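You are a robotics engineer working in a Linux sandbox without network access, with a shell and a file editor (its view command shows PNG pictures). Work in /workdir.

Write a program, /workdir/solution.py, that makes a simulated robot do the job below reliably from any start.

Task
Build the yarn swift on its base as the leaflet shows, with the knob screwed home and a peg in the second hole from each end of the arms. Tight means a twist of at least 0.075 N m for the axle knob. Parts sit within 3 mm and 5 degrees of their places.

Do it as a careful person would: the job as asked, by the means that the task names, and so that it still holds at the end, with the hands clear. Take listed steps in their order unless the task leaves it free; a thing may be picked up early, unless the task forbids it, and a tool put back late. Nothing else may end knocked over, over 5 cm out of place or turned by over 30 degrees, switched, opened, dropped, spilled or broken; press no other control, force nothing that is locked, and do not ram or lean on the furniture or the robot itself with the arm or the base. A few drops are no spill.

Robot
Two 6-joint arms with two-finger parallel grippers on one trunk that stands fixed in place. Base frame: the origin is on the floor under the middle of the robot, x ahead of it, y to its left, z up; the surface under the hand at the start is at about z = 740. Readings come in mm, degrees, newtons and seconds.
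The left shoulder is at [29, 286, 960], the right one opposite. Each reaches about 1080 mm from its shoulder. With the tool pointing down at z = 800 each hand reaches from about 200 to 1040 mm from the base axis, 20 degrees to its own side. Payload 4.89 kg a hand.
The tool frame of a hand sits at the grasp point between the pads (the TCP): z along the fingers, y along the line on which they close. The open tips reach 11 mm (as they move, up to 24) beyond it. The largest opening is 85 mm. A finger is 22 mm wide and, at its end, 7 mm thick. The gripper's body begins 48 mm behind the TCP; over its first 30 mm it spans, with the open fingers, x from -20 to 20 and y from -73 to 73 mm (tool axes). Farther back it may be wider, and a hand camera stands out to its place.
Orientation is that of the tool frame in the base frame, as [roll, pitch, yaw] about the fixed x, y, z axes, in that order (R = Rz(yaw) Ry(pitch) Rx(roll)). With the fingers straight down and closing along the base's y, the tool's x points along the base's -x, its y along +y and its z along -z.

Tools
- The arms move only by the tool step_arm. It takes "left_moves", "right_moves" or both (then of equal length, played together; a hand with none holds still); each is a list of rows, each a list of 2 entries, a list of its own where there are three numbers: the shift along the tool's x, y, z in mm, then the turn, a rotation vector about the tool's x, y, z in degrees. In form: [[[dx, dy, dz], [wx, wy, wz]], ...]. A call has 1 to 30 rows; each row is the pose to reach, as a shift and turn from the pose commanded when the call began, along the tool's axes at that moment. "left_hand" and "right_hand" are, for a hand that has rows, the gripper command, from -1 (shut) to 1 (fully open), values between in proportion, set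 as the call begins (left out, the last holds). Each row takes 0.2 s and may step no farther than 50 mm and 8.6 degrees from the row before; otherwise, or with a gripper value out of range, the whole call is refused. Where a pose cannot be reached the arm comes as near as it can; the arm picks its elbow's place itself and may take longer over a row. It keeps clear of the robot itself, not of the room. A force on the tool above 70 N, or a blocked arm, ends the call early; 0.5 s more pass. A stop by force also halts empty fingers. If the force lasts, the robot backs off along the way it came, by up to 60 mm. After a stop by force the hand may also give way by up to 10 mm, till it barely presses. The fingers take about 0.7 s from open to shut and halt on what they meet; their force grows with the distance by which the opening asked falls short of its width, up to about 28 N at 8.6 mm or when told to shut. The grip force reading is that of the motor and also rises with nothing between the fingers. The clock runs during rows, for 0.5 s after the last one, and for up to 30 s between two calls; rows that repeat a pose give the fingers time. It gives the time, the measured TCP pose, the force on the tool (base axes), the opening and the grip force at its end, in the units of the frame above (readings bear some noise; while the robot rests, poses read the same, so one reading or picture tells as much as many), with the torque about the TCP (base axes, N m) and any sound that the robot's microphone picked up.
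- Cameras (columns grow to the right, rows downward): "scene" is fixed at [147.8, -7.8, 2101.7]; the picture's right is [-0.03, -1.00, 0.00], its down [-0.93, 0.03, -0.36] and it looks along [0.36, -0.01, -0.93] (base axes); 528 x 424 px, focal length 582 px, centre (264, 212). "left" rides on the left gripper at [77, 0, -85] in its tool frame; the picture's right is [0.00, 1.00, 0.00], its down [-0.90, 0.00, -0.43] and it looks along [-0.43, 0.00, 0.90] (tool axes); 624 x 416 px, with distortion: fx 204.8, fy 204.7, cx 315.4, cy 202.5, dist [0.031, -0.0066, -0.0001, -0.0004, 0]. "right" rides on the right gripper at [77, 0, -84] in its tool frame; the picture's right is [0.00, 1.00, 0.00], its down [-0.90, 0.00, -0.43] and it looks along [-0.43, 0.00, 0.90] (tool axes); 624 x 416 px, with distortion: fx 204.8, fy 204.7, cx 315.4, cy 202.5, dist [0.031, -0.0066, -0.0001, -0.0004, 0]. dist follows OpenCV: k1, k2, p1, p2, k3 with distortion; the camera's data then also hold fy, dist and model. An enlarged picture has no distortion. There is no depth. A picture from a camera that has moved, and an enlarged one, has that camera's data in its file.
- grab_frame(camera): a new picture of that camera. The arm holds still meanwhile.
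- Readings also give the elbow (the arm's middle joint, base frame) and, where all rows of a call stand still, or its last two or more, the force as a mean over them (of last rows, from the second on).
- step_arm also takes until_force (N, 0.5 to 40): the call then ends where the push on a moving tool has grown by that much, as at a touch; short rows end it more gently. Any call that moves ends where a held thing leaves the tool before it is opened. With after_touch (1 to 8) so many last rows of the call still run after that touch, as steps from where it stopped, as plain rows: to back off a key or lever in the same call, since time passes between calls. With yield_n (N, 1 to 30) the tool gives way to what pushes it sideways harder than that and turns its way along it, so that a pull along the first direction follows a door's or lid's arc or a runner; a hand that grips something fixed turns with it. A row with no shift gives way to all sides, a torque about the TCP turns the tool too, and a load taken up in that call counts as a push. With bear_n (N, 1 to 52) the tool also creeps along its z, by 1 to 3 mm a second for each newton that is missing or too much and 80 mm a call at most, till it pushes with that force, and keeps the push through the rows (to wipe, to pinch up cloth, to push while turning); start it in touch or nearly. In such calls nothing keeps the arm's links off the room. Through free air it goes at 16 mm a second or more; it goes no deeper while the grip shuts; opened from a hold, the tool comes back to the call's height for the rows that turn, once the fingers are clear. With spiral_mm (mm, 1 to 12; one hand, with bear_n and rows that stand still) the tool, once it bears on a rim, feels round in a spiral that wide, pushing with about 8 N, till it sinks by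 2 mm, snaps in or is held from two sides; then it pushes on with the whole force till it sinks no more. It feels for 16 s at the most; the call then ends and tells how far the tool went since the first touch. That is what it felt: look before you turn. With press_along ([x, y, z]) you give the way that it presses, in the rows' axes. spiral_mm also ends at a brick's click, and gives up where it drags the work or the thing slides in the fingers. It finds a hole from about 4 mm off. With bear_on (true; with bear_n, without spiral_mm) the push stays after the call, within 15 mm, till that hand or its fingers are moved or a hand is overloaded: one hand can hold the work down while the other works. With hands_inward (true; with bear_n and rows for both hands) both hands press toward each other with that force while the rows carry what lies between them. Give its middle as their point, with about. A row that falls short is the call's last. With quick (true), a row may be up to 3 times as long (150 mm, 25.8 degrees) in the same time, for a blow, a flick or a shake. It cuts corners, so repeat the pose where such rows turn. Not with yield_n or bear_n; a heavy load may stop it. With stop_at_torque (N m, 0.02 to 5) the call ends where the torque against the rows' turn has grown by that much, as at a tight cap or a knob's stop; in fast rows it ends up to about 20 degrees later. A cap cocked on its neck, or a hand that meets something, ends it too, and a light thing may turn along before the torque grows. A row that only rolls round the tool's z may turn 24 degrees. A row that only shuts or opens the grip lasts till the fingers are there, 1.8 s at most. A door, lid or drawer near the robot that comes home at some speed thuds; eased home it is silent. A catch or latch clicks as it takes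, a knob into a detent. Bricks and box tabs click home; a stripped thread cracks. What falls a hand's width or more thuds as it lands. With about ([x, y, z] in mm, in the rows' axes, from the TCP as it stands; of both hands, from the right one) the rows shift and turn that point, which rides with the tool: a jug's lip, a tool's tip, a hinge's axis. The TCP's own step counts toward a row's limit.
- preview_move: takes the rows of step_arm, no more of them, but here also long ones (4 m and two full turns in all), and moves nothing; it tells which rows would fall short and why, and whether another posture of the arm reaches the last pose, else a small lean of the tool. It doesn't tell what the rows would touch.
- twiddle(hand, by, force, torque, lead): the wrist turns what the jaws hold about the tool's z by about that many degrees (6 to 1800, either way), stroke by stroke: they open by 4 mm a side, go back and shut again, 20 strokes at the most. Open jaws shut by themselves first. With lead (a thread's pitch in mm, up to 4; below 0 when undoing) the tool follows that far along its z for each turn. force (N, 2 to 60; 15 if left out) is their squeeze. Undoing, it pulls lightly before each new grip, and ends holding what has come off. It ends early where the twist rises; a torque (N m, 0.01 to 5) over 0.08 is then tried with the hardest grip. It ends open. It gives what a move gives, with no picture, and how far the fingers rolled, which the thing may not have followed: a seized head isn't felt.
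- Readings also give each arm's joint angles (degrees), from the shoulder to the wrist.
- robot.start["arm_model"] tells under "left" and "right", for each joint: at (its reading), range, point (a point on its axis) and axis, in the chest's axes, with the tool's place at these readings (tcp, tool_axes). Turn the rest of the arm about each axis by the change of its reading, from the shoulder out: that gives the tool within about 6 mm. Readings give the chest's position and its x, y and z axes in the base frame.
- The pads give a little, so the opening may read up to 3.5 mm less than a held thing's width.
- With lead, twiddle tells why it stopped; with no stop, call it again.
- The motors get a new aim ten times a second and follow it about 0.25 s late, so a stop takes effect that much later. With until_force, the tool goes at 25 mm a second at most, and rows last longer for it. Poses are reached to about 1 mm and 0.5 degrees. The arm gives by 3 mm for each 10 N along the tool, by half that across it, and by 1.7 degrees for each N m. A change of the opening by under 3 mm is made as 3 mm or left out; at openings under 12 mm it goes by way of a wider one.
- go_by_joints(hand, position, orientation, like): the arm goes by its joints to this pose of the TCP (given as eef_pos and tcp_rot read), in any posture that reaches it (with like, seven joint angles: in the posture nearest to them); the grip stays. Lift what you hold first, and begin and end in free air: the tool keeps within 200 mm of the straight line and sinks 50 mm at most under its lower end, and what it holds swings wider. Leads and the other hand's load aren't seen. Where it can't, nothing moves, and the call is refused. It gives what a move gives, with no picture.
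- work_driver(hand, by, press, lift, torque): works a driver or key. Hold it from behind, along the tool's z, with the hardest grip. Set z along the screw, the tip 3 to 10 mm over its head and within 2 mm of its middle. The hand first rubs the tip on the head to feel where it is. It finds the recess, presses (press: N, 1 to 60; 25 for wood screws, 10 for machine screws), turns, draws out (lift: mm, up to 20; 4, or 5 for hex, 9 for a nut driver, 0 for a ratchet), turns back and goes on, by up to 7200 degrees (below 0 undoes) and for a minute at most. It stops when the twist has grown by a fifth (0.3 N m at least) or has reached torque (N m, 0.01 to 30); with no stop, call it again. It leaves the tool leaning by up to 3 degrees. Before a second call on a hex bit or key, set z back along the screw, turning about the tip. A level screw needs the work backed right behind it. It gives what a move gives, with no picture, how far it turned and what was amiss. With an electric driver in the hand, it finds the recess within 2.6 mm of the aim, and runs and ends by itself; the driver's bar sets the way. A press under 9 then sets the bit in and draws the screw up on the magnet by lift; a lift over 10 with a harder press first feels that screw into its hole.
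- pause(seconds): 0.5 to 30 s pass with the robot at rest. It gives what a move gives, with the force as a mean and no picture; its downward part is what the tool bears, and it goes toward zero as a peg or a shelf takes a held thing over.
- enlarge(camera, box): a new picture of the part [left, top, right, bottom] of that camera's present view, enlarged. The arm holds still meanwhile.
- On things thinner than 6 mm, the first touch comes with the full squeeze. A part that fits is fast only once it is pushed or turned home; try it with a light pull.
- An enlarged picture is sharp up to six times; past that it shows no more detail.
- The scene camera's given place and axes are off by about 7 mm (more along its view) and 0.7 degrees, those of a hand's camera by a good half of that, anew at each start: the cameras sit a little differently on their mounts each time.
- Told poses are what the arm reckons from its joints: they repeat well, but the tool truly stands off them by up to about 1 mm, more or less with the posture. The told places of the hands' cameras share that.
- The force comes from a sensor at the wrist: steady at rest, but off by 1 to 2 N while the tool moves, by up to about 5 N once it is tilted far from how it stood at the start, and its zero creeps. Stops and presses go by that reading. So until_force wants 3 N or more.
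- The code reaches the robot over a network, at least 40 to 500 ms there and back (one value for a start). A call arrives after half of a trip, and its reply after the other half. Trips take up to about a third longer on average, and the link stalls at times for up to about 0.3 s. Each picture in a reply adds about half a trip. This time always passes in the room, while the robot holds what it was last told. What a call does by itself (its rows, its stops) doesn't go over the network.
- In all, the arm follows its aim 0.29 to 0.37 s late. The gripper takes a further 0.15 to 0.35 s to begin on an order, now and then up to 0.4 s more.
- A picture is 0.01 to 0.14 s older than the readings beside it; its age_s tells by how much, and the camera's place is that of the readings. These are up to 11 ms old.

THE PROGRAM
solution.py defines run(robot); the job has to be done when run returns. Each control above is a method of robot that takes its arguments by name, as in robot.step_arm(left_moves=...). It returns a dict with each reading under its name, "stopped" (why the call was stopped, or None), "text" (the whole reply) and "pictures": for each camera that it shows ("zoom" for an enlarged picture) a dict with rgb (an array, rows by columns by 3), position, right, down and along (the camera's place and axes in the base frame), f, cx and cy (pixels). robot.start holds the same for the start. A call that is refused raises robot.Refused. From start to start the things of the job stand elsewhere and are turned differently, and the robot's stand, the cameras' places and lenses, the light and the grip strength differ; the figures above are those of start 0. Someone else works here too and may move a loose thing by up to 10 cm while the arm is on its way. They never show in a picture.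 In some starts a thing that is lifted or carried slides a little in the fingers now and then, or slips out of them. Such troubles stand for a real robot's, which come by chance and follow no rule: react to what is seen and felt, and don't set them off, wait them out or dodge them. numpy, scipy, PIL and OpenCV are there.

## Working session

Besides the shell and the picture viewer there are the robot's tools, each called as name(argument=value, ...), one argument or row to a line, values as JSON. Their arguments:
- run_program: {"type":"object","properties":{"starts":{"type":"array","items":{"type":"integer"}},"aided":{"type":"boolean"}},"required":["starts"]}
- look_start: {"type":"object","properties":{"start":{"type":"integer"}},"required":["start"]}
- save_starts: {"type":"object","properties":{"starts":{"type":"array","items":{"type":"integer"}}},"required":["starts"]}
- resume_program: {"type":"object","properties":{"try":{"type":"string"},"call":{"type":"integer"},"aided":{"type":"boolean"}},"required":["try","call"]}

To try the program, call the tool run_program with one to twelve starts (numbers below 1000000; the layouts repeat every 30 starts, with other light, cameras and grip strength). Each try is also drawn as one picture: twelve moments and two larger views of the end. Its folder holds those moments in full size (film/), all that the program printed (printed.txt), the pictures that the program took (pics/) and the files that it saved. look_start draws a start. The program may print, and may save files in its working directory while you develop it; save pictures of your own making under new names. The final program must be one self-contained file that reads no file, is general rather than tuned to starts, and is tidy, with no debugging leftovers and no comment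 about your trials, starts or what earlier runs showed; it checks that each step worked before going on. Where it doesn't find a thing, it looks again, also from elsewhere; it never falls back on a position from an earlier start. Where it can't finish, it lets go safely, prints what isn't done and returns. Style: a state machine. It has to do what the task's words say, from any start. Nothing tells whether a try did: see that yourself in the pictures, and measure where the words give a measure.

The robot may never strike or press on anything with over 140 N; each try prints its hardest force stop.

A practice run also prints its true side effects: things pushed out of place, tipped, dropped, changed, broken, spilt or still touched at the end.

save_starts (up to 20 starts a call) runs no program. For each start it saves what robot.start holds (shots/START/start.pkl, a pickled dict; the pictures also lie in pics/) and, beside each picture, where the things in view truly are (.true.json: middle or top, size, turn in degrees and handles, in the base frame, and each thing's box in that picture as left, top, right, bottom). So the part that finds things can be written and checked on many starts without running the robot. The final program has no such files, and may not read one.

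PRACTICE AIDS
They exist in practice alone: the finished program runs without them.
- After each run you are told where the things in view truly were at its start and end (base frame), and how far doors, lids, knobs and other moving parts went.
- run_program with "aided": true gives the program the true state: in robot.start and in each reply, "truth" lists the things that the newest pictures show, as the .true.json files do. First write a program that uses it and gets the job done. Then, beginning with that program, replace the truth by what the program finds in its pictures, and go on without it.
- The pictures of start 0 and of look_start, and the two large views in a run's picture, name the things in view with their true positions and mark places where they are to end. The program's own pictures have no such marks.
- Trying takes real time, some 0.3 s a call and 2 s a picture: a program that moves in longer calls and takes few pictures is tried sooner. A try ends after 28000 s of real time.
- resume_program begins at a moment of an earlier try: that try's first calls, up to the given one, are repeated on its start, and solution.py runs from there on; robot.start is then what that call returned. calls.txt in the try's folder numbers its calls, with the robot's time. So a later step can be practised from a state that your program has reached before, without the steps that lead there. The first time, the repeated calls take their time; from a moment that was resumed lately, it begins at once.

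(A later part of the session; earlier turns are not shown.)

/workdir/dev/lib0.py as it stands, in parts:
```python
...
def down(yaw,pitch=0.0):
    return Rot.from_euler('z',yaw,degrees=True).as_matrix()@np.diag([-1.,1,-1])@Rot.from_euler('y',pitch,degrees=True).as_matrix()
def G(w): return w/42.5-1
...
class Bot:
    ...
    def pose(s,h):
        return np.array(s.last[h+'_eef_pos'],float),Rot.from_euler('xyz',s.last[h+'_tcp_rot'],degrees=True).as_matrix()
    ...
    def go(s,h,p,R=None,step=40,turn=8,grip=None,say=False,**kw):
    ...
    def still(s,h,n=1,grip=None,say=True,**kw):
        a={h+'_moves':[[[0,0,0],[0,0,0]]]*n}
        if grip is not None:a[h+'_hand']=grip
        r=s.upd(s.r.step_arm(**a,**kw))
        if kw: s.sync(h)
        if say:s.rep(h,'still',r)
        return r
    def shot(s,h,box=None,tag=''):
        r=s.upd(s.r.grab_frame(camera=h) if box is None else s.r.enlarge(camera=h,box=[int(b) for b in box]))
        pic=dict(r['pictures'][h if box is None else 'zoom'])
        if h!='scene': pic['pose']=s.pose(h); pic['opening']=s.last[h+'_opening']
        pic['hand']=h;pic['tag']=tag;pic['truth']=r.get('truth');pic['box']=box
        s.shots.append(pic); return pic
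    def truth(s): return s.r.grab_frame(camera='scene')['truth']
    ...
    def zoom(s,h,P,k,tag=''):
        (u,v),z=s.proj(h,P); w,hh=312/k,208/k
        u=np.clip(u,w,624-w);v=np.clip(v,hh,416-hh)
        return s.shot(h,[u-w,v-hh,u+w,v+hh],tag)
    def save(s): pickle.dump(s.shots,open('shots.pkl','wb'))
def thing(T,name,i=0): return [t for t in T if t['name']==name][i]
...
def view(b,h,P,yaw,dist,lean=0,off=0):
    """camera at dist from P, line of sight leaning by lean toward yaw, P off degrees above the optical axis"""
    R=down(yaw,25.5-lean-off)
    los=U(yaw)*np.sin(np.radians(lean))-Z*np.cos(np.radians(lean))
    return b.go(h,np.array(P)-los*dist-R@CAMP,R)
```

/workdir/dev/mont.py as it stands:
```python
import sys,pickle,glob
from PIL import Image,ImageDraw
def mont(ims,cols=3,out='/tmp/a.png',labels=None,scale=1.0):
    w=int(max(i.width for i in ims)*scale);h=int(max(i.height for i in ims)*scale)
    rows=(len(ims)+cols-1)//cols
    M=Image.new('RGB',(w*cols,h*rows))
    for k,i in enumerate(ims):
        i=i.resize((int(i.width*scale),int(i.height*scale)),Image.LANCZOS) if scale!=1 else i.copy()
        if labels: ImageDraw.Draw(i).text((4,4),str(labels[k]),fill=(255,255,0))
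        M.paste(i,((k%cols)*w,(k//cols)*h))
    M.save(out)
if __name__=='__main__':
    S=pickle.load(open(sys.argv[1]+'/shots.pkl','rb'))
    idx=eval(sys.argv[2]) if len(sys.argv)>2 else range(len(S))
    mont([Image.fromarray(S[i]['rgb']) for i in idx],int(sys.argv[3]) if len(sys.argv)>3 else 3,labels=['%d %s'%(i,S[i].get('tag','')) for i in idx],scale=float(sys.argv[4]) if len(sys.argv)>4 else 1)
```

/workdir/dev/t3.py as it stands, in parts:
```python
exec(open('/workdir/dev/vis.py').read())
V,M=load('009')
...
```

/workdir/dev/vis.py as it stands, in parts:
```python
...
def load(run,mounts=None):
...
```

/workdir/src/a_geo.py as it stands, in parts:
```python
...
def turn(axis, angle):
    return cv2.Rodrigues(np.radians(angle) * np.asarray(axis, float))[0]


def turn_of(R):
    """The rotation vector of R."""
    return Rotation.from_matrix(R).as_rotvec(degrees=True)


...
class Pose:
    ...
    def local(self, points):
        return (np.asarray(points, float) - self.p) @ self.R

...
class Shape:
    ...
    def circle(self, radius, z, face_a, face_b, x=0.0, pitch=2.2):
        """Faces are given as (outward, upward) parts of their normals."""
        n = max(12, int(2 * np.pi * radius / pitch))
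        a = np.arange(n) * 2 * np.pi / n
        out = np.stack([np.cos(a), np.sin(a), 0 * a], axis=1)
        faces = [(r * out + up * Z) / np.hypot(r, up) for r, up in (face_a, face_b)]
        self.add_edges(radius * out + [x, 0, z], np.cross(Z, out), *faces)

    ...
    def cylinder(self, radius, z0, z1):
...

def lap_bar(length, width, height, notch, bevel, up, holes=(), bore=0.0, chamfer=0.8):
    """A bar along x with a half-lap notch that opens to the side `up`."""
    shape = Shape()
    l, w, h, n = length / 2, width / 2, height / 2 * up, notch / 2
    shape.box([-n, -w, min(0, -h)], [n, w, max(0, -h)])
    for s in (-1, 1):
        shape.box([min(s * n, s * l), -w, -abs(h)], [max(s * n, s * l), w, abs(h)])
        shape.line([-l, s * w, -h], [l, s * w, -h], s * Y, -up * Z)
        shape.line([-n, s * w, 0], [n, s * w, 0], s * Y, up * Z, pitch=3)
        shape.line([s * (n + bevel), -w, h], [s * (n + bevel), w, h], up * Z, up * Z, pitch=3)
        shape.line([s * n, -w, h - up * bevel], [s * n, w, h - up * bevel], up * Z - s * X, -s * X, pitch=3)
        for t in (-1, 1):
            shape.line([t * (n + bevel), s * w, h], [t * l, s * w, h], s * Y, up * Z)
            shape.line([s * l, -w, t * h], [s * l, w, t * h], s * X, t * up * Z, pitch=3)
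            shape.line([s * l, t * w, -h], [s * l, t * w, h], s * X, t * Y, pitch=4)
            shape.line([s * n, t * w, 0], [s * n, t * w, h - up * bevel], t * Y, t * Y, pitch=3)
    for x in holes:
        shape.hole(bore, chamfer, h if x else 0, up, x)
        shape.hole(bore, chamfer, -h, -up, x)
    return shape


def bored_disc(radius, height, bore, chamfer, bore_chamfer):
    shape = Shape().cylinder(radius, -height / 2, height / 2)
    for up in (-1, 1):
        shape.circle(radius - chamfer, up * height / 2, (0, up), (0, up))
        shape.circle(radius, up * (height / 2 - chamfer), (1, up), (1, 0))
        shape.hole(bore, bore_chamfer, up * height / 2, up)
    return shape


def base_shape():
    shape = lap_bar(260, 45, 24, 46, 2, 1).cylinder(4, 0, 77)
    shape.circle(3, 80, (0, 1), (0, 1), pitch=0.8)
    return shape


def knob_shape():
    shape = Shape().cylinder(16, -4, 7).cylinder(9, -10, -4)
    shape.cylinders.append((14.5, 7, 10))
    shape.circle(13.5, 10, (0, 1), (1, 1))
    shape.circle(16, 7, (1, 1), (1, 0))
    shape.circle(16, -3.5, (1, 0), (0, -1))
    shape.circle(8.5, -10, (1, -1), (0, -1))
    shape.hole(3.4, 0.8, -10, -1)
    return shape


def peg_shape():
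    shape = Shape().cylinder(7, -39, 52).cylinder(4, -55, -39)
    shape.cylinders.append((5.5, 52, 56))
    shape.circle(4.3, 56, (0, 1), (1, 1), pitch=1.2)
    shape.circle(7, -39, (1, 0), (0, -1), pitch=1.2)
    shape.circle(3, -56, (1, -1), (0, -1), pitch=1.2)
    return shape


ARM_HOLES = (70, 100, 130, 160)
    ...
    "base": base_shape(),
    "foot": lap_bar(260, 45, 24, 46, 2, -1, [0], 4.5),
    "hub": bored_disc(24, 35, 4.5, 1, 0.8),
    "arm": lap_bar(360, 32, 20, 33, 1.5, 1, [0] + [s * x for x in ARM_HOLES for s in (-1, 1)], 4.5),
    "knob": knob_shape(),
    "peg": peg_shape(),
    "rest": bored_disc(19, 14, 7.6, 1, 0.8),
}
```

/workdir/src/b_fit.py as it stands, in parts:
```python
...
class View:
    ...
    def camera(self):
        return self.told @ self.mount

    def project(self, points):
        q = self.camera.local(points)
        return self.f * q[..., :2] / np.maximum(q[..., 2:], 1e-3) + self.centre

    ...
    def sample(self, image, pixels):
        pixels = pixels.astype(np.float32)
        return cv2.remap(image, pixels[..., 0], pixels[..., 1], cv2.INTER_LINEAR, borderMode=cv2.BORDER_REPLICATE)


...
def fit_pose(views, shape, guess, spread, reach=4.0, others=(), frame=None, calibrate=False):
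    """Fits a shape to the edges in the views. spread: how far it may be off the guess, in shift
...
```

View /tmp/a.png

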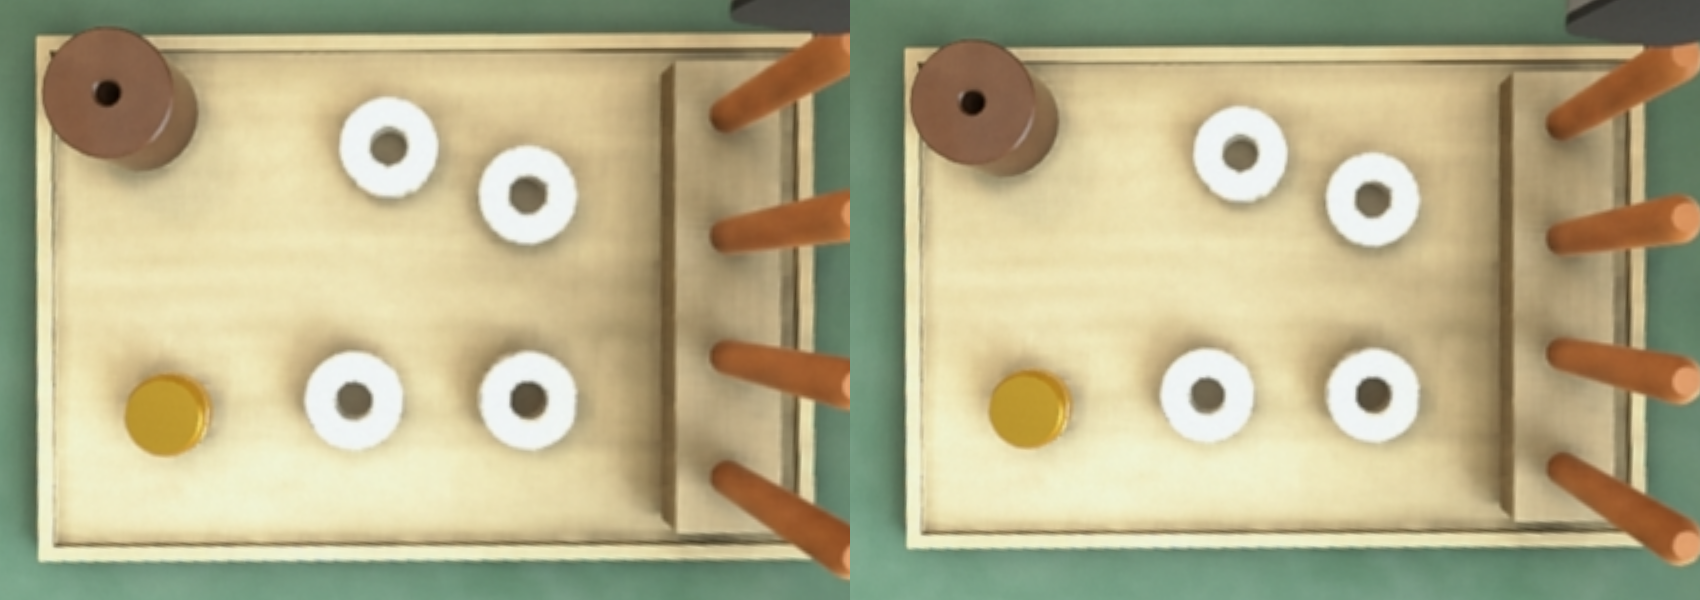

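```bash
cd /workdir; python3 - <<'E'
s=open('src/a_geo.py').read()
s=s.replace("def lap_bar(length, width, height, notch, bevel, up, holes=(), bore=0.0, chamfer=0.8):","def lap_bar(length, width, height, notch, up, holes=(), bevel=2.0):")
s=s.replace("    for x in holes:\n","    for x, bore, chamfer in holes:\n")
s=s.replace('that opens to the side `up`."""','that opens to the side `up`; holes are (x, bore, chamfer)."""')
s=s.replace("lap_bar(260, 45, 24, 46, 2, 1)","lap_bar(260, 45, 24, 46, 1)")
s=s.replace("lap_bar(260, 45, 24, 46, 2, -1, [0], 4.5)","lap_bar(260, 45, 24, 46, -1, [(0, 4.2, 0.8)])")
s=s.replace("lap_bar(360, 32, 20, 33, 1.5, 1, [0] + [s * x for x in ARM_HOLES for s in (-1, 1)], 4.5)","lap_bar(360, 32, 20, 33, 1, [(0, 4.5, 1)] + [(s * x, 4.15, 0.8) for x in ARM_HOLES for s in (-1, 1)])")
s=s.replace("bored_disc(24, 35, 4.5, 1, 0.8)","bored_disc(24, 35, 4.5)").replace("bored_disc(19, 14, 7.6, 1, 0.8)","bored_disc(19, 14, 7.5)")
s=s.replace("def bored_disc(radius, height, bore, chamfer, bore_chamfer):","def bored_disc(radius, height, bore, chamfer=1.0):").replace("bore, bore_chamfer, up","bore, chamfer, up")
s=s.replace("cylinder(16, -4, 7)","cylinder(16, -4, 6)").replace("(14.5, 7, 10)","(14.5, 6, 10)").replace("circle(13.5, 10","circle(14, 10").replace("circle(16, 7,","circle(16, 6,").replace("circle(16, -3.5,","circle(16, -3.8,")
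s=s.replace("circle(4.3, 56","circle(4.05, 56")
open('src/a_geo.py','w').write(s)
E
cat > dev/e7.py <<'E'
def run(robot):
    b=Bot(robot)
    B=np.array([652,-50,770.])
    b.go('right',[500,-450,1000])
    for yaw,lean in ((0,0),(90,15),(-90,15),(0,35),(50,-10)):
        view(b,'left',B,yaw,240,lean,10); b.zoom('left',B,2,'base')
    b.go('left',[560,250,1000],down(0))
    b.go('left',[560,120,1090],down(-90,-45))
    b.go('right',[560,-150,1000],down(90))
    P=[560,-150,1050]
    for w in (85,45,14):
        b.still('right',1,G(w),say=False);b.zoom('left',P,1.3,'face');b.shots[-1]['other']=b.pose('right');b.shot('right')
    b.go('right',[560,-150,1000],down(0))
    b.zoom('left',P,1.3,'side');b.shots[-1]['other']=b.pose('right')
    b.save()
E
cat dev/lib0.py dev/e7.py > solution.py
```

```text
(no output)
```

run_program(
  starts=[0],
)

```text
start 0: the program ran to its end; ended at 43 s after 25 calls; force stops 0; side effects: none; picture: runs/010_start0/film.png
truly, at the start (base frame, mm): cross foot middle [612.0, 218.0, 760.0], turned 5.0 degrees; swift hub middle [502.0, -303.0, 765.0], turned -44.0 degrees; swift arm middle [647.0, 288.0, 758.0], turned 5.0 degrees; swift arm middle [641.0, 351.0, 758.0], turned 5.0 degrees; skein peg middle [732.0, -300.0, 807.0], turned -88.0 degrees; yarn rest middle [604.0, -315.0, 755.0], turned 96.0 degrees; skein peg middle [734.0, -346.0, 807.0], turned -88.0 degrees; yarn rest middle [594.0, -415.0, 755.0], turned -88.0 degrees; skein peg middle [736.0, -392.0, 807.0], turned -88.0 degrees; yarn rest middle [659.0, -332.0, 755.0], turned -88.0 degrees; skein peg middle [738.0, -438.0, 807.0], turned -88.0 degrees; yarn rest middle [662.0, -412.0, 755.0], turned -88.0 degrees; axle knob middle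 [522.0, -423.0, 758.0], turned -88.0 degrees; fittings board middle [620.0, -374.0, 754.0], turned -88.0 degrees; arm board middle [647.0, 283.0, 746.0], turned -85.0 degrees; swift base middle [652.0, -50.0, 786.0], turned -90.0 degrees
truly, at the end (base frame, mm): cross foot middle [612.0, 218.0, 760.0], turned 5.0 degrees; swift hub middle [502.0, -303.0, 765.0], turned -44.0 degrees; swift arm middle [647.0, 288.0, 758.0], turned 5.0 degrees; swift arm middle [641.0, 351.0, 758.0], turned 5.0 degrees; skein peg middle [732.0, -300.0, 807.0], turned -88.0 degrees; yarn rest middle [604.0, -315.0, 755.0], turned 96.0 degrees; skein peg middle [734.0, -346.0, 807.0], turned -88.0 degrees; yarn rest middle [594.0, -415.0, 755.0], turned -88.0 degrees; skein peg middle [736.0, -392.0, 807.0], turned -88.0 degrees; yarn rest middle [659.0, -332.0, 755.0], turned -88.0 degrees; skein peg middle [738.0, -438.0, 807.0], turned -88.0 degrees; yarn rest middle [662.0, -412.0, 755.0], turned -88.0 degrees; axle knob middle [522.0, -423.0, 758.0], turned -88.0 degrees; swift base middle [652.0, -50.0, 786.0], turned -90.0 degrees; fittings board middle [620.0, -374.0, 754.0], turned -88.0 degrees; arm board middle [647.0, 283.0, 746.0], turned -85.0 degrees
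```

```bash
cd /workdir; cat > dev/t4.py <<'E'
exec(open('/workdir/dev/vis.py').read())
V,M=load('010');S=pickle.load(open('runs/010_start0/shots.pkl','rb'))
f=fit_pose(V[:5],SHAPES['base'],Pose([652,-50,752],turn(Z,-90)),[10,10,3,0.2,0.2,3],reach=8,calibrate=True);print(M['left'].p,turn_of(M['left'].R))
ims=[]
for i,side in ((5,0),(7,0),(9,0),(11,1)):
    v=V[i];T=Pose(*S[i]['other']);k=2
    a=np.arange(-110,130,1/k);z=np.arange(-220,40,1/k);A,Zz=np.meshgrid(a,z)
    P=np.stack([A,0*A,Zz],-1) if side else np.stack([0*A,A,Zz],-1)
    im=np.clip(255*(v.sample(v.rgb,v.project(T(P)))/255)**0.5,0,255).astype(np.uint8)
    for g in range(-100,130,20):
        im[::3,(g+110)*k]=(255,0,0);cv2.putText(im,str(g),((g+110)*k,12),0,0.35,(255,0,0))
    for g in range(-220,40,20):
        im[(g+220)*k,::3]=(255,0,0);cv2.putText(im,str(g),(0,(g+220)*k),0,0.35,(255,0,0))
    ims.append(Image.fromarray(im));print(T.local(v.camera.p))
mont(ims,4)
E
python3 dev/t4.py
```

```text
[-1.25  0.25 -8.31] [-0.08 -0.33  0.33]
[-392.04    0.8   -98.63]
[-391.94    0.7   -98.63]
[-391.94    0.7   -98.63]
[  0.18 391.91 -97.95]
```

View /tmp/a.png

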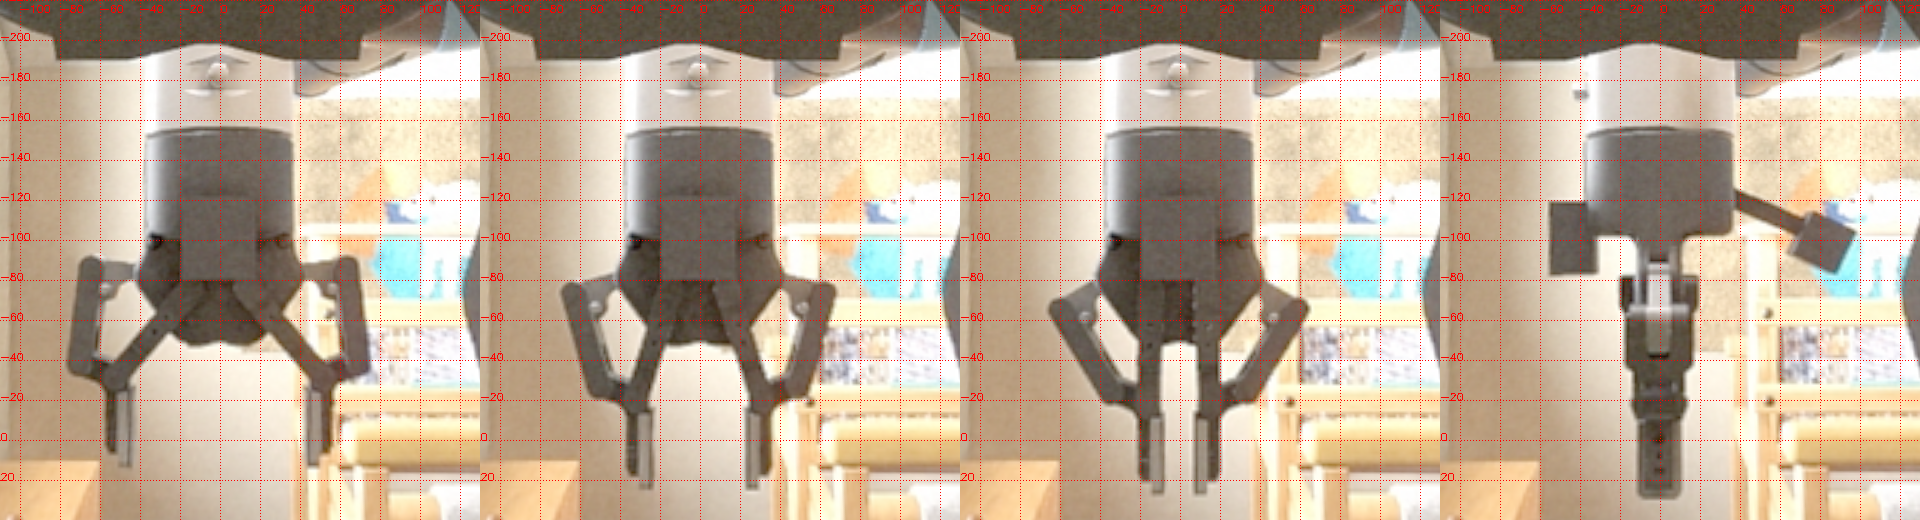

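```bash
cd /workdir; cat > dev/e8.py <<'E'
def run(robot):
    b=Bot(robot);b.rep=lambda *a:None
    for h in('left','right'):
        p=dict(robot.start['pictures'][h]);p.update(pose=b.pose(h),hand=h,tag='start',truth=robot.start['truth'],opening=85);b.shots.append(p)
    b.go('left',[480,480,1060],down(0));b.go('right',[480,-480,1060],down(0))
    T=b.truth()+robot.start['truth']
    B=np.array(thing(T,'swift base')['centre'])*[1,1,0]+Z*770
    for h,s in(('left',1),('right',-1)):
        P=B+[-20,330*s,-10]
        view(b,h,P,0,360,5,15);b.shot(h,tag='wide');b.zoom(h,P,1.5,'side')
        view(b,h,P,50*s,320,25,15);b.zoom(h,P,1.5,'side2')
        for yaw,lean in ((0,12),(75,15),(-75,15),(0,38)):
            view(b,h,B,yaw-35*s,260,lean,12); b.zoom(h,B,2,'base')
        b.go(h,[480,480*s,1060],down(0))
    b.shots[0]['truth']=T+[t for s in b.shots for t in s['truth']]
    b.save()
E
cat dev/lib0.py dev/e8.py > solution.py
```

```text
(no output)
```

run_program(
  starts=[33,36,37,41,44,45],
  aided=true,
)

```text
start 33: the program ran to its end; ended at 47 s after 31 calls; force stops 0; side effects: none; picture: runs/011_start33/film.png
truly, at the start (base frame, mm): cross foot middle [643.0, 202.0, 761.0], turned -18.0 degrees; swift hub middle [481.0, -328.0, 765.0], turned -83.0 degrees; swift arm middle [659.0, 319.0, 758.0], turned 1.0 degrees; swift arm middle [658.0, 382.0, 758.0], turned 1.0 degrees; skein peg middle [723.0, -293.0, 807.0], turned -93.0 degrees; yarn rest middle [567.0, -340.0, 755.0], turned -108.0 degrees; skein peg middle [720.0, -339.0, 807.0], turned -93.0 degrees; yarn rest middle [576.0, -417.0, 755.0], turned 85.0 degrees; skein peg middle [718.0, -385.0, 807.0], turned -93.0 degrees; yarn rest middle [659.0, -278.0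, 755.0], turned 132.0 degrees; skein peg middle [715.0, -430.0, 807.0], turned -93.0 degrees; yarn rest middle [645.0, -358.0, 755.0], turned -99.0 degrees; axle knob middle [475.0, -465.0, 752.0], turned -19.0 degrees; arm board middle [659.0, 314.0, 746.0], turned -89.0 degrees; fittings board middle [604.0, -355.0, 754.0], turned -93.0 degrees; swift base middle [652.0, -50.0, 786.0], turned -90.0 degrees
truly, at the end (base frame, mm): cross foot middle [643.0, 202.0, 761.0], turned -18.0 degrees; swift hub middle [481.0, -328.0, 765.0], turned -83.0 degrees; swift arm middle [659.0, 319.0, 758.0], turned 1.0 degrees; swift arm middle [658.0, 382.0, 758.0], turned 1.0 degrees; skein peg middle [723.0, -293.0, 807.0], turned -93.0 degrees; yarn rest middle [567.0, -340.0, 755.0], turned -108.0 degrees; skein peg middle [720.0, -339.0, 807.0], turned -93.0 degrees; yarn rest middle [576.0, -417.0, 755.0], turned 85.0 degrees; skein peg middle [718.0, -385.0, 807.0], turned -93.0 degrees; yarn rest middle [659.0, -278.0, 755.0], turned 132.0 degrees; skein peg middle [715.0, -430.0, 807.0], turned -93.0 degrees; yarn rest middle [645.0, -358.0, 755.0], turned -99.0 degrees; axle knob middle [475.0, -465.0, 752.0], turned -19.0 degrees; fittings board middle [604.0, -355.0, 754.0], turned -93.0 degrees; arm board middle [659.0, 314.0, 746.0], turned -89.0 degrees

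start 36: the program ran to its end; ended at 56 s after 31 calls; force stops 0; side effects: none; picture: runs/011_start36/film.png
truly, at the start (base frame, mm): cross foot middle [607.0, 198.0, 760.0], turned -8.0 degrees; swift hub middle [497.0, -372.0, 765.0], turned -108.0 degrees; swift arm middle [655.0, 259.0, 758.0], turned -8.0 degrees; swift arm middle [664.0, 322.0, 758.0], turned -8.0 degrees; skein peg middle [724.0, -332.0, 807.0], turned -85.0 degrees; yarn rest middle [574.0, -400.0, 755.0], turned 14.0 degrees; skein peg middle [729.0, -377.0, 807.0], turned -85.0 degrees; yarn rest middle [502.0, -454.0, 755.0], turned 24.0 degrees; skein peg middle [733.0, -423.0, 807.0], turned -85.0 degrees; yarn rest middle [652.0, -367.0, 755.0], turned -85.0 degrees; skein peg middle [737.0, -469.0, 807.0], turned -85.0 degrees; yarn rest middle [660.0, -447.0, 755.0], turned -85.0 degrees; axle knob middle [623.0, -527.0, 752.0], turned -64.0 degrees; fittings board middle [616.0, -411.0, 754.0], turned -85.0 degrees; swift base middle [652.0, -100.0, 786.0], turned -90.0 degrees; arm board middle [655.0, 254.0, 746.0], turned -98.0 degrees
truly, at the end (base frame, mm): cross foot middle [607.0, 198.0, 760.0], turned -8.0 degrees; swift hub middle [497.0, -372.0, 765.0], turned -108.0 degrees; swift arm middle [655.0, 259.0, 758.0], turned -8.0 degrees; swift arm middle [664.0, 322.0, 758.0], turned -8.0 degrees; skein peg middle [724.0, -332.0, 807.0], turned -85.0 degrees; yarn rest middle [574.0, -400.0, 755.0], turned 14.0 degrees; skein peg middle [729.0, -377.0, 807.0], turned -85.0 degrees; yarn rest middle [502.0, -454.0, 755.0], turned 24.0 degrees; skein peg middle [733.0, -423.0, 807.0], turned -85.0 degrees; yarn rest middle [652.0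, -367.0, 755.0], turned -85.0 degrees; skein peg middle [737.0, -469.0, 807.0], turned -85.0 degrees; yarn rest middle [660.0, -447.0, 755.0], turned -85.0 degrees; axle knob middle [623.0, -527.0, 752.0], turned -64.0 degrees; fittings board middle [616.0, -411.0, 754.0], turned -85.0 degrees; arm board middle [655.0, 254.0, 746.0], turned -98.0 degrees

start 37: the program ran to its end; ended at 55 s after 31 calls; force stops 0; side effects: none; picture: runs/011_start37/film.png
truly, at the start (base frame, mm): cross foot middle [590.0, 182.0, 762.0], turned 168.0 degrees; swift hub middle [506.0, -360.0, 765.0], turned 97.0 degrees; swift arm middle [655.0, 295.0, 758.0], turned 0.0 degrees; swift arm middle [654.0, 358.0, 758.0], turned 0.0 degrees; skein peg middle [720.0, -289.0, 807.0], turned -85.0 degrees; yarn rest middle [580.0, -329.0, 755.0], turned -85.0 degrees; skein peg middle [724.0, -335.0, 807.0], turned -85.0 degrees; yarn rest middle [586.0, -409.0, 755.0], turned -85.0 degrees; skein peg middle [728.0, -381.0, 807.0], turned -85.0 degrees; yarn rest middle [648.0, -324.0, 755.0], turned -85.0 degrees; skein peg middle [731.0, -426.0, 807.0], turned -85.0 degrees; yarn rest middle [654.0, -403.0, 755.0], turned -85.0 degrees; axle knob middle [485.0, -440.0, 758.0], turned 34.0 degrees; arm board middle [655.0, 290.0, 746.0], turned -90.0 degrees; swift base middle [652.0, -50.0, 786.0], turned -90.0 degrees; fittings board middle [611.0, -367.0, 754.0], turned -85.0 degrees
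truly, at the end (base frame, mm): cross foot middle [590.0, 182.0, 762.0], turned 168.0 degrees; swift hub middle [506.0, -360.0, 765.0], turned 97.0 degrees; swift arm middle [655.0, 295.0, 758.0], turned 0.0 degrees; swift arm middle [654.0, 358.0, 758.0], turned 0.0 degrees; skein peg middle [720.0, -289.0, 807.0], turned -85.0 degrees; yarn rest middle [580.0, -329.0, 755.0], turned -85.0 degrees; skein peg middle [724.0, -335.0, 807.0], turned -85.0 degrees; yarn rest middle [586.0, -409.0, 755.0], turned -85.0 degrees; skein peg middle [728.0, -381.0, 807.0], turned -85.0 degrees; yarn rest middle [648.0, -324.0, 755.0], turned -85.0 degrees; skein peg middle [731.0, -426.0, 807.0], turned -85.0 degrees; yarn rest middle [654.0, -403.0, 755.0], turned -85.0 degrees; axle knob middle [485.0, -440.0, 758.0], turned 34.0 degrees; fittings board middle [611.0, -367.0, 754.0], turned -85.0 degrees; arm board middle [655.0, 290.0, 746.0], turned -90.0 degrees

start 41: the program ran to its end; ended at 55 s after 31 calls; force stops 0; side effects: none; picture: runs/011_start41/film.png
truly, at the start (base frame, mm): cross foot middle [698.0, 323.0, 762.0], turned -155.0 degrees; swift hub middle [632.0, -170.0, 765.0], turned -90.0 degrees; swift arm middle [756.0, 440.0, 758.0], turned 5.0 degrees; swift arm middle [751.0, 502.0, 758.0], turned 5.0 degrees; skein peg middle [847.0, -151.0, 807.0], turned -90.0 degrees; yarn rest middle [704.0, -180.0, 755.0], turned -90.0 degrees; skein peg middle [847.0, -197.0, 807.0], turned -90.0 degrees; yarn rest middle [704.0, -260.0, 755.0], turned -90.0 degrees; skein peg middle [847.0, -243.0, 807.0], turned -90.0 degrees; yarn rest middle [772.0, -180.0, 755.0], turned -90.0 degrees; skein peg middle [847.0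, -289.0, 807.0], turned -90.0 degrees; yarn rest middle [772.0, -260.0, 755.0], turned -90.0 degrees; axle knob middle [607.0, -297.0, 758.0], turned -86.0 degrees; arm board middle [756.0, 435.0, 746.0], turned -85.0 degrees; swift base middle [752.0, 100.0, 786.0], turned -90.0 degrees; fittings board middle [732.0, -220.0, 754.0], turned -90.0 degrees
truly, at the end (base frame, mm): cross foot middle [698.0, 323.0, 762.0], turned -155.0 degrees; swift hub middle [632.0, -170.0, 765.0], turned -90.0 degrees; swift arm middle [756.0, 440.0, 758.0], turned 5.0 degrees; swift arm middle [751.0, 502.0, 758.0], turned 5.0 degrees; skein peg middle [847.0, -151.0, 807.0], turned -90.0 degrees; yarn rest middle [704.0, -180.0, 755.0], turned -90.0 degrees; skein peg middle [847.0, -197.0, 807.0], turned -90.0 degrees; yarn rest middle [704.0, -260.0, 755.0], turned -90.0 degrees; skein peg middle [847.0, -243.0, 807.0], turned -90.0 degrees; yarn rest middle [772.0, -180.0, 755.0], turned -90.0 degrees; skein peg middle [847.0, -289.0, 807.0], turned -90.0 degrees; yarn rest middle [772.0, -260.0, 755.0], turned -90.0 degrees; axle knob middle [607.0, -297.0, 758.0], turned -86.0 degrees; arm board middle [756.0, 435.0, 746.0], turned -85.0 degrees

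start 44: the program ran to its end; ended at 62 s after 31 calls; force stops 0; side effects: none; picture: runs/011_start44/film.png
truly, at the start (base frame, mm): cross foot middle [798.0, 173.0, 762.0], turned 168.0 degrees; swift hub middle [676.0, -389.0, 765.0], turned -39.0 degrees; swift arm middle [794.0, 269.0, 758.0], turned 1.0 degrees; swift arm middle [793.0, 332.0, 758.0], turned 1.0 degrees; skein peg middle [892.0, -331.0, 807.0], turned -83.0 degrees; yarn rest middle [753.0, -376.0, 755.0], turned -83.0 degrees; skein peg middle [897.0, -377.0, 807.0], turned -83.0 degrees; yarn rest middle [762.0, -456.0, 755.0], turned -83.0 degrees; skein peg middle [902.0, -422.0, 807.0], turned -83.0 degrees; yarn rest middle [827.0, -328.0, 755.0], turned 99.0 degrees; skein peg middle [907.0, -468.0, 807.0], turned -83.0 degrees; yarn rest middle [829.0, -448.0, 755.0], turned -83.0 degrees; axle knob middle [684.0, -454.0, 758.0], turned 13.0 degrees; arm board middle [794.0, 264.0, 746.0], turned -89.0 degrees; fittings board middle [785.0, -413.0, 754.0], turned -83.0 degrees; swift base middle [802.0, -100.0, 786.0], turned -90.0 degrees
truly, at the end (base frame, mm): cross foot middle [798.0, 173.0, 762.0], turned 168.0 degrees; swift hub middle [676.0, -389.0, 765.0], turned -39.0 degrees; swift arm middle [794.0, 269.0, 758.0], turned 1.0 degrees; swift arm middle [793.0, 332.0, 758.0], turned 1.0 degrees; skein peg middle [892.0, -331.0, 807.0], turned -83.0 degrees; yarn rest middle [753.0, -376.0, 755.0], turned -83.0 degrees; skein peg middle [897.0, -377.0, 807.0], turned -83.0 degrees; yarn rest middle [762.0, -456.0, 755.0], turned -83.0 degrees; skein peg middle [902.0, -422.0, 807.0], turned -83.0 degrees; yarn rest middle [827.0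, -328.0, 755.0], turned 99.0 degrees; skein peg middle [907.0, -468.0, 807.0], turned -83.0 degrees; yarn rest middle [829.0, -448.0, 755.0], turned -83.0 degrees; axle knob middle [684.0, -454.0, 758.0], turned 13.0 degrees

start 45: the program ran to its end; ended at 61 s after 31 calls; force stops 0; side effects: none; picture: runs/011_start45/film.png
truly, at the start (base frame, mm): cross foot middle [751.0, 362.0, 760.0], turned -7.0 degrees; swift hub middle [665.0, -195.0, 765.0], turned -104.0 degrees; swift arm middle [799.0, 424.0, 758.0], turned -7.0 degrees; swift arm middle [807.0, 486.0, 758.0], turned -7.0 degrees; skein peg middle [897.0, -151.0, 807.0], turned -90.0 degrees; yarn rest middle [754.0, -180.0, 755.0], turned -90.0 degrees; skein peg middle [897.0, -197.0, 807.0], turned -90.0 degrees; yarn rest middle [754.0, -260.0, 755.0], turned -90.0 degrees; skein peg middle [897.0, -243.0, 807.0], turned -90.0 degrees; yarn rest middle [822.0, -180.0, 755.0], turned -90.0 degrees; skein peg middle [897.0, -289.0, 807.0], turned -90.0 degrees; yarn rest middle [822.0, -260.0, 755.0], turned -90.0 degrees; axle knob middle [702.0, -303.0, 758.0], turned 18.0 degrees; fittings board middle [782.0, -220.0, 754.0], turned -90.0 degrees; swift base middle [802.0, 100.0, 786.0], turned -90.0 degrees; arm board middle [799.0, 419.0, 746.0], turned -97.0 degrees
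truly, at the end (base frame, mm): cross foot middle [751.0, 362.0, 760.0], turned -7.0 degrees; swift hub middle [665.0, -195.0, 765.0], turned -104.0 degrees; swift arm middle [799.0, 424.0, 758.0], turned -7.0 degrees; swift arm middle [807.0, 486.0, 758.0], turned -7.0 degrees; skein peg middle [897.0, -151.0, 807.0], turned -90.0 degrees; yarn rest middle [754.0, -180.0, 755.0], turned -90.0 degrees; skein peg middle [897.0, -197.0, 807.0], turned -90.0 degrees; yarn rest middle [754.0, -260.0, 755.0], turned -90.0 degrees; skein peg middle [897.0, -243.0, 807.0], turned -90.0 degrees; yarn rest middle [822.0, -180.0, 755.0], turned -90.0 degrees; skein peg middle [897.0, -289.0, 807.0], turned -90.0 degrees; yarn rest middle [822.0, -260.0, 755.0], turned -90.0 degrees; axle knob middle [702.0, -303.0, 758.0], turned 18.0 degrees
```

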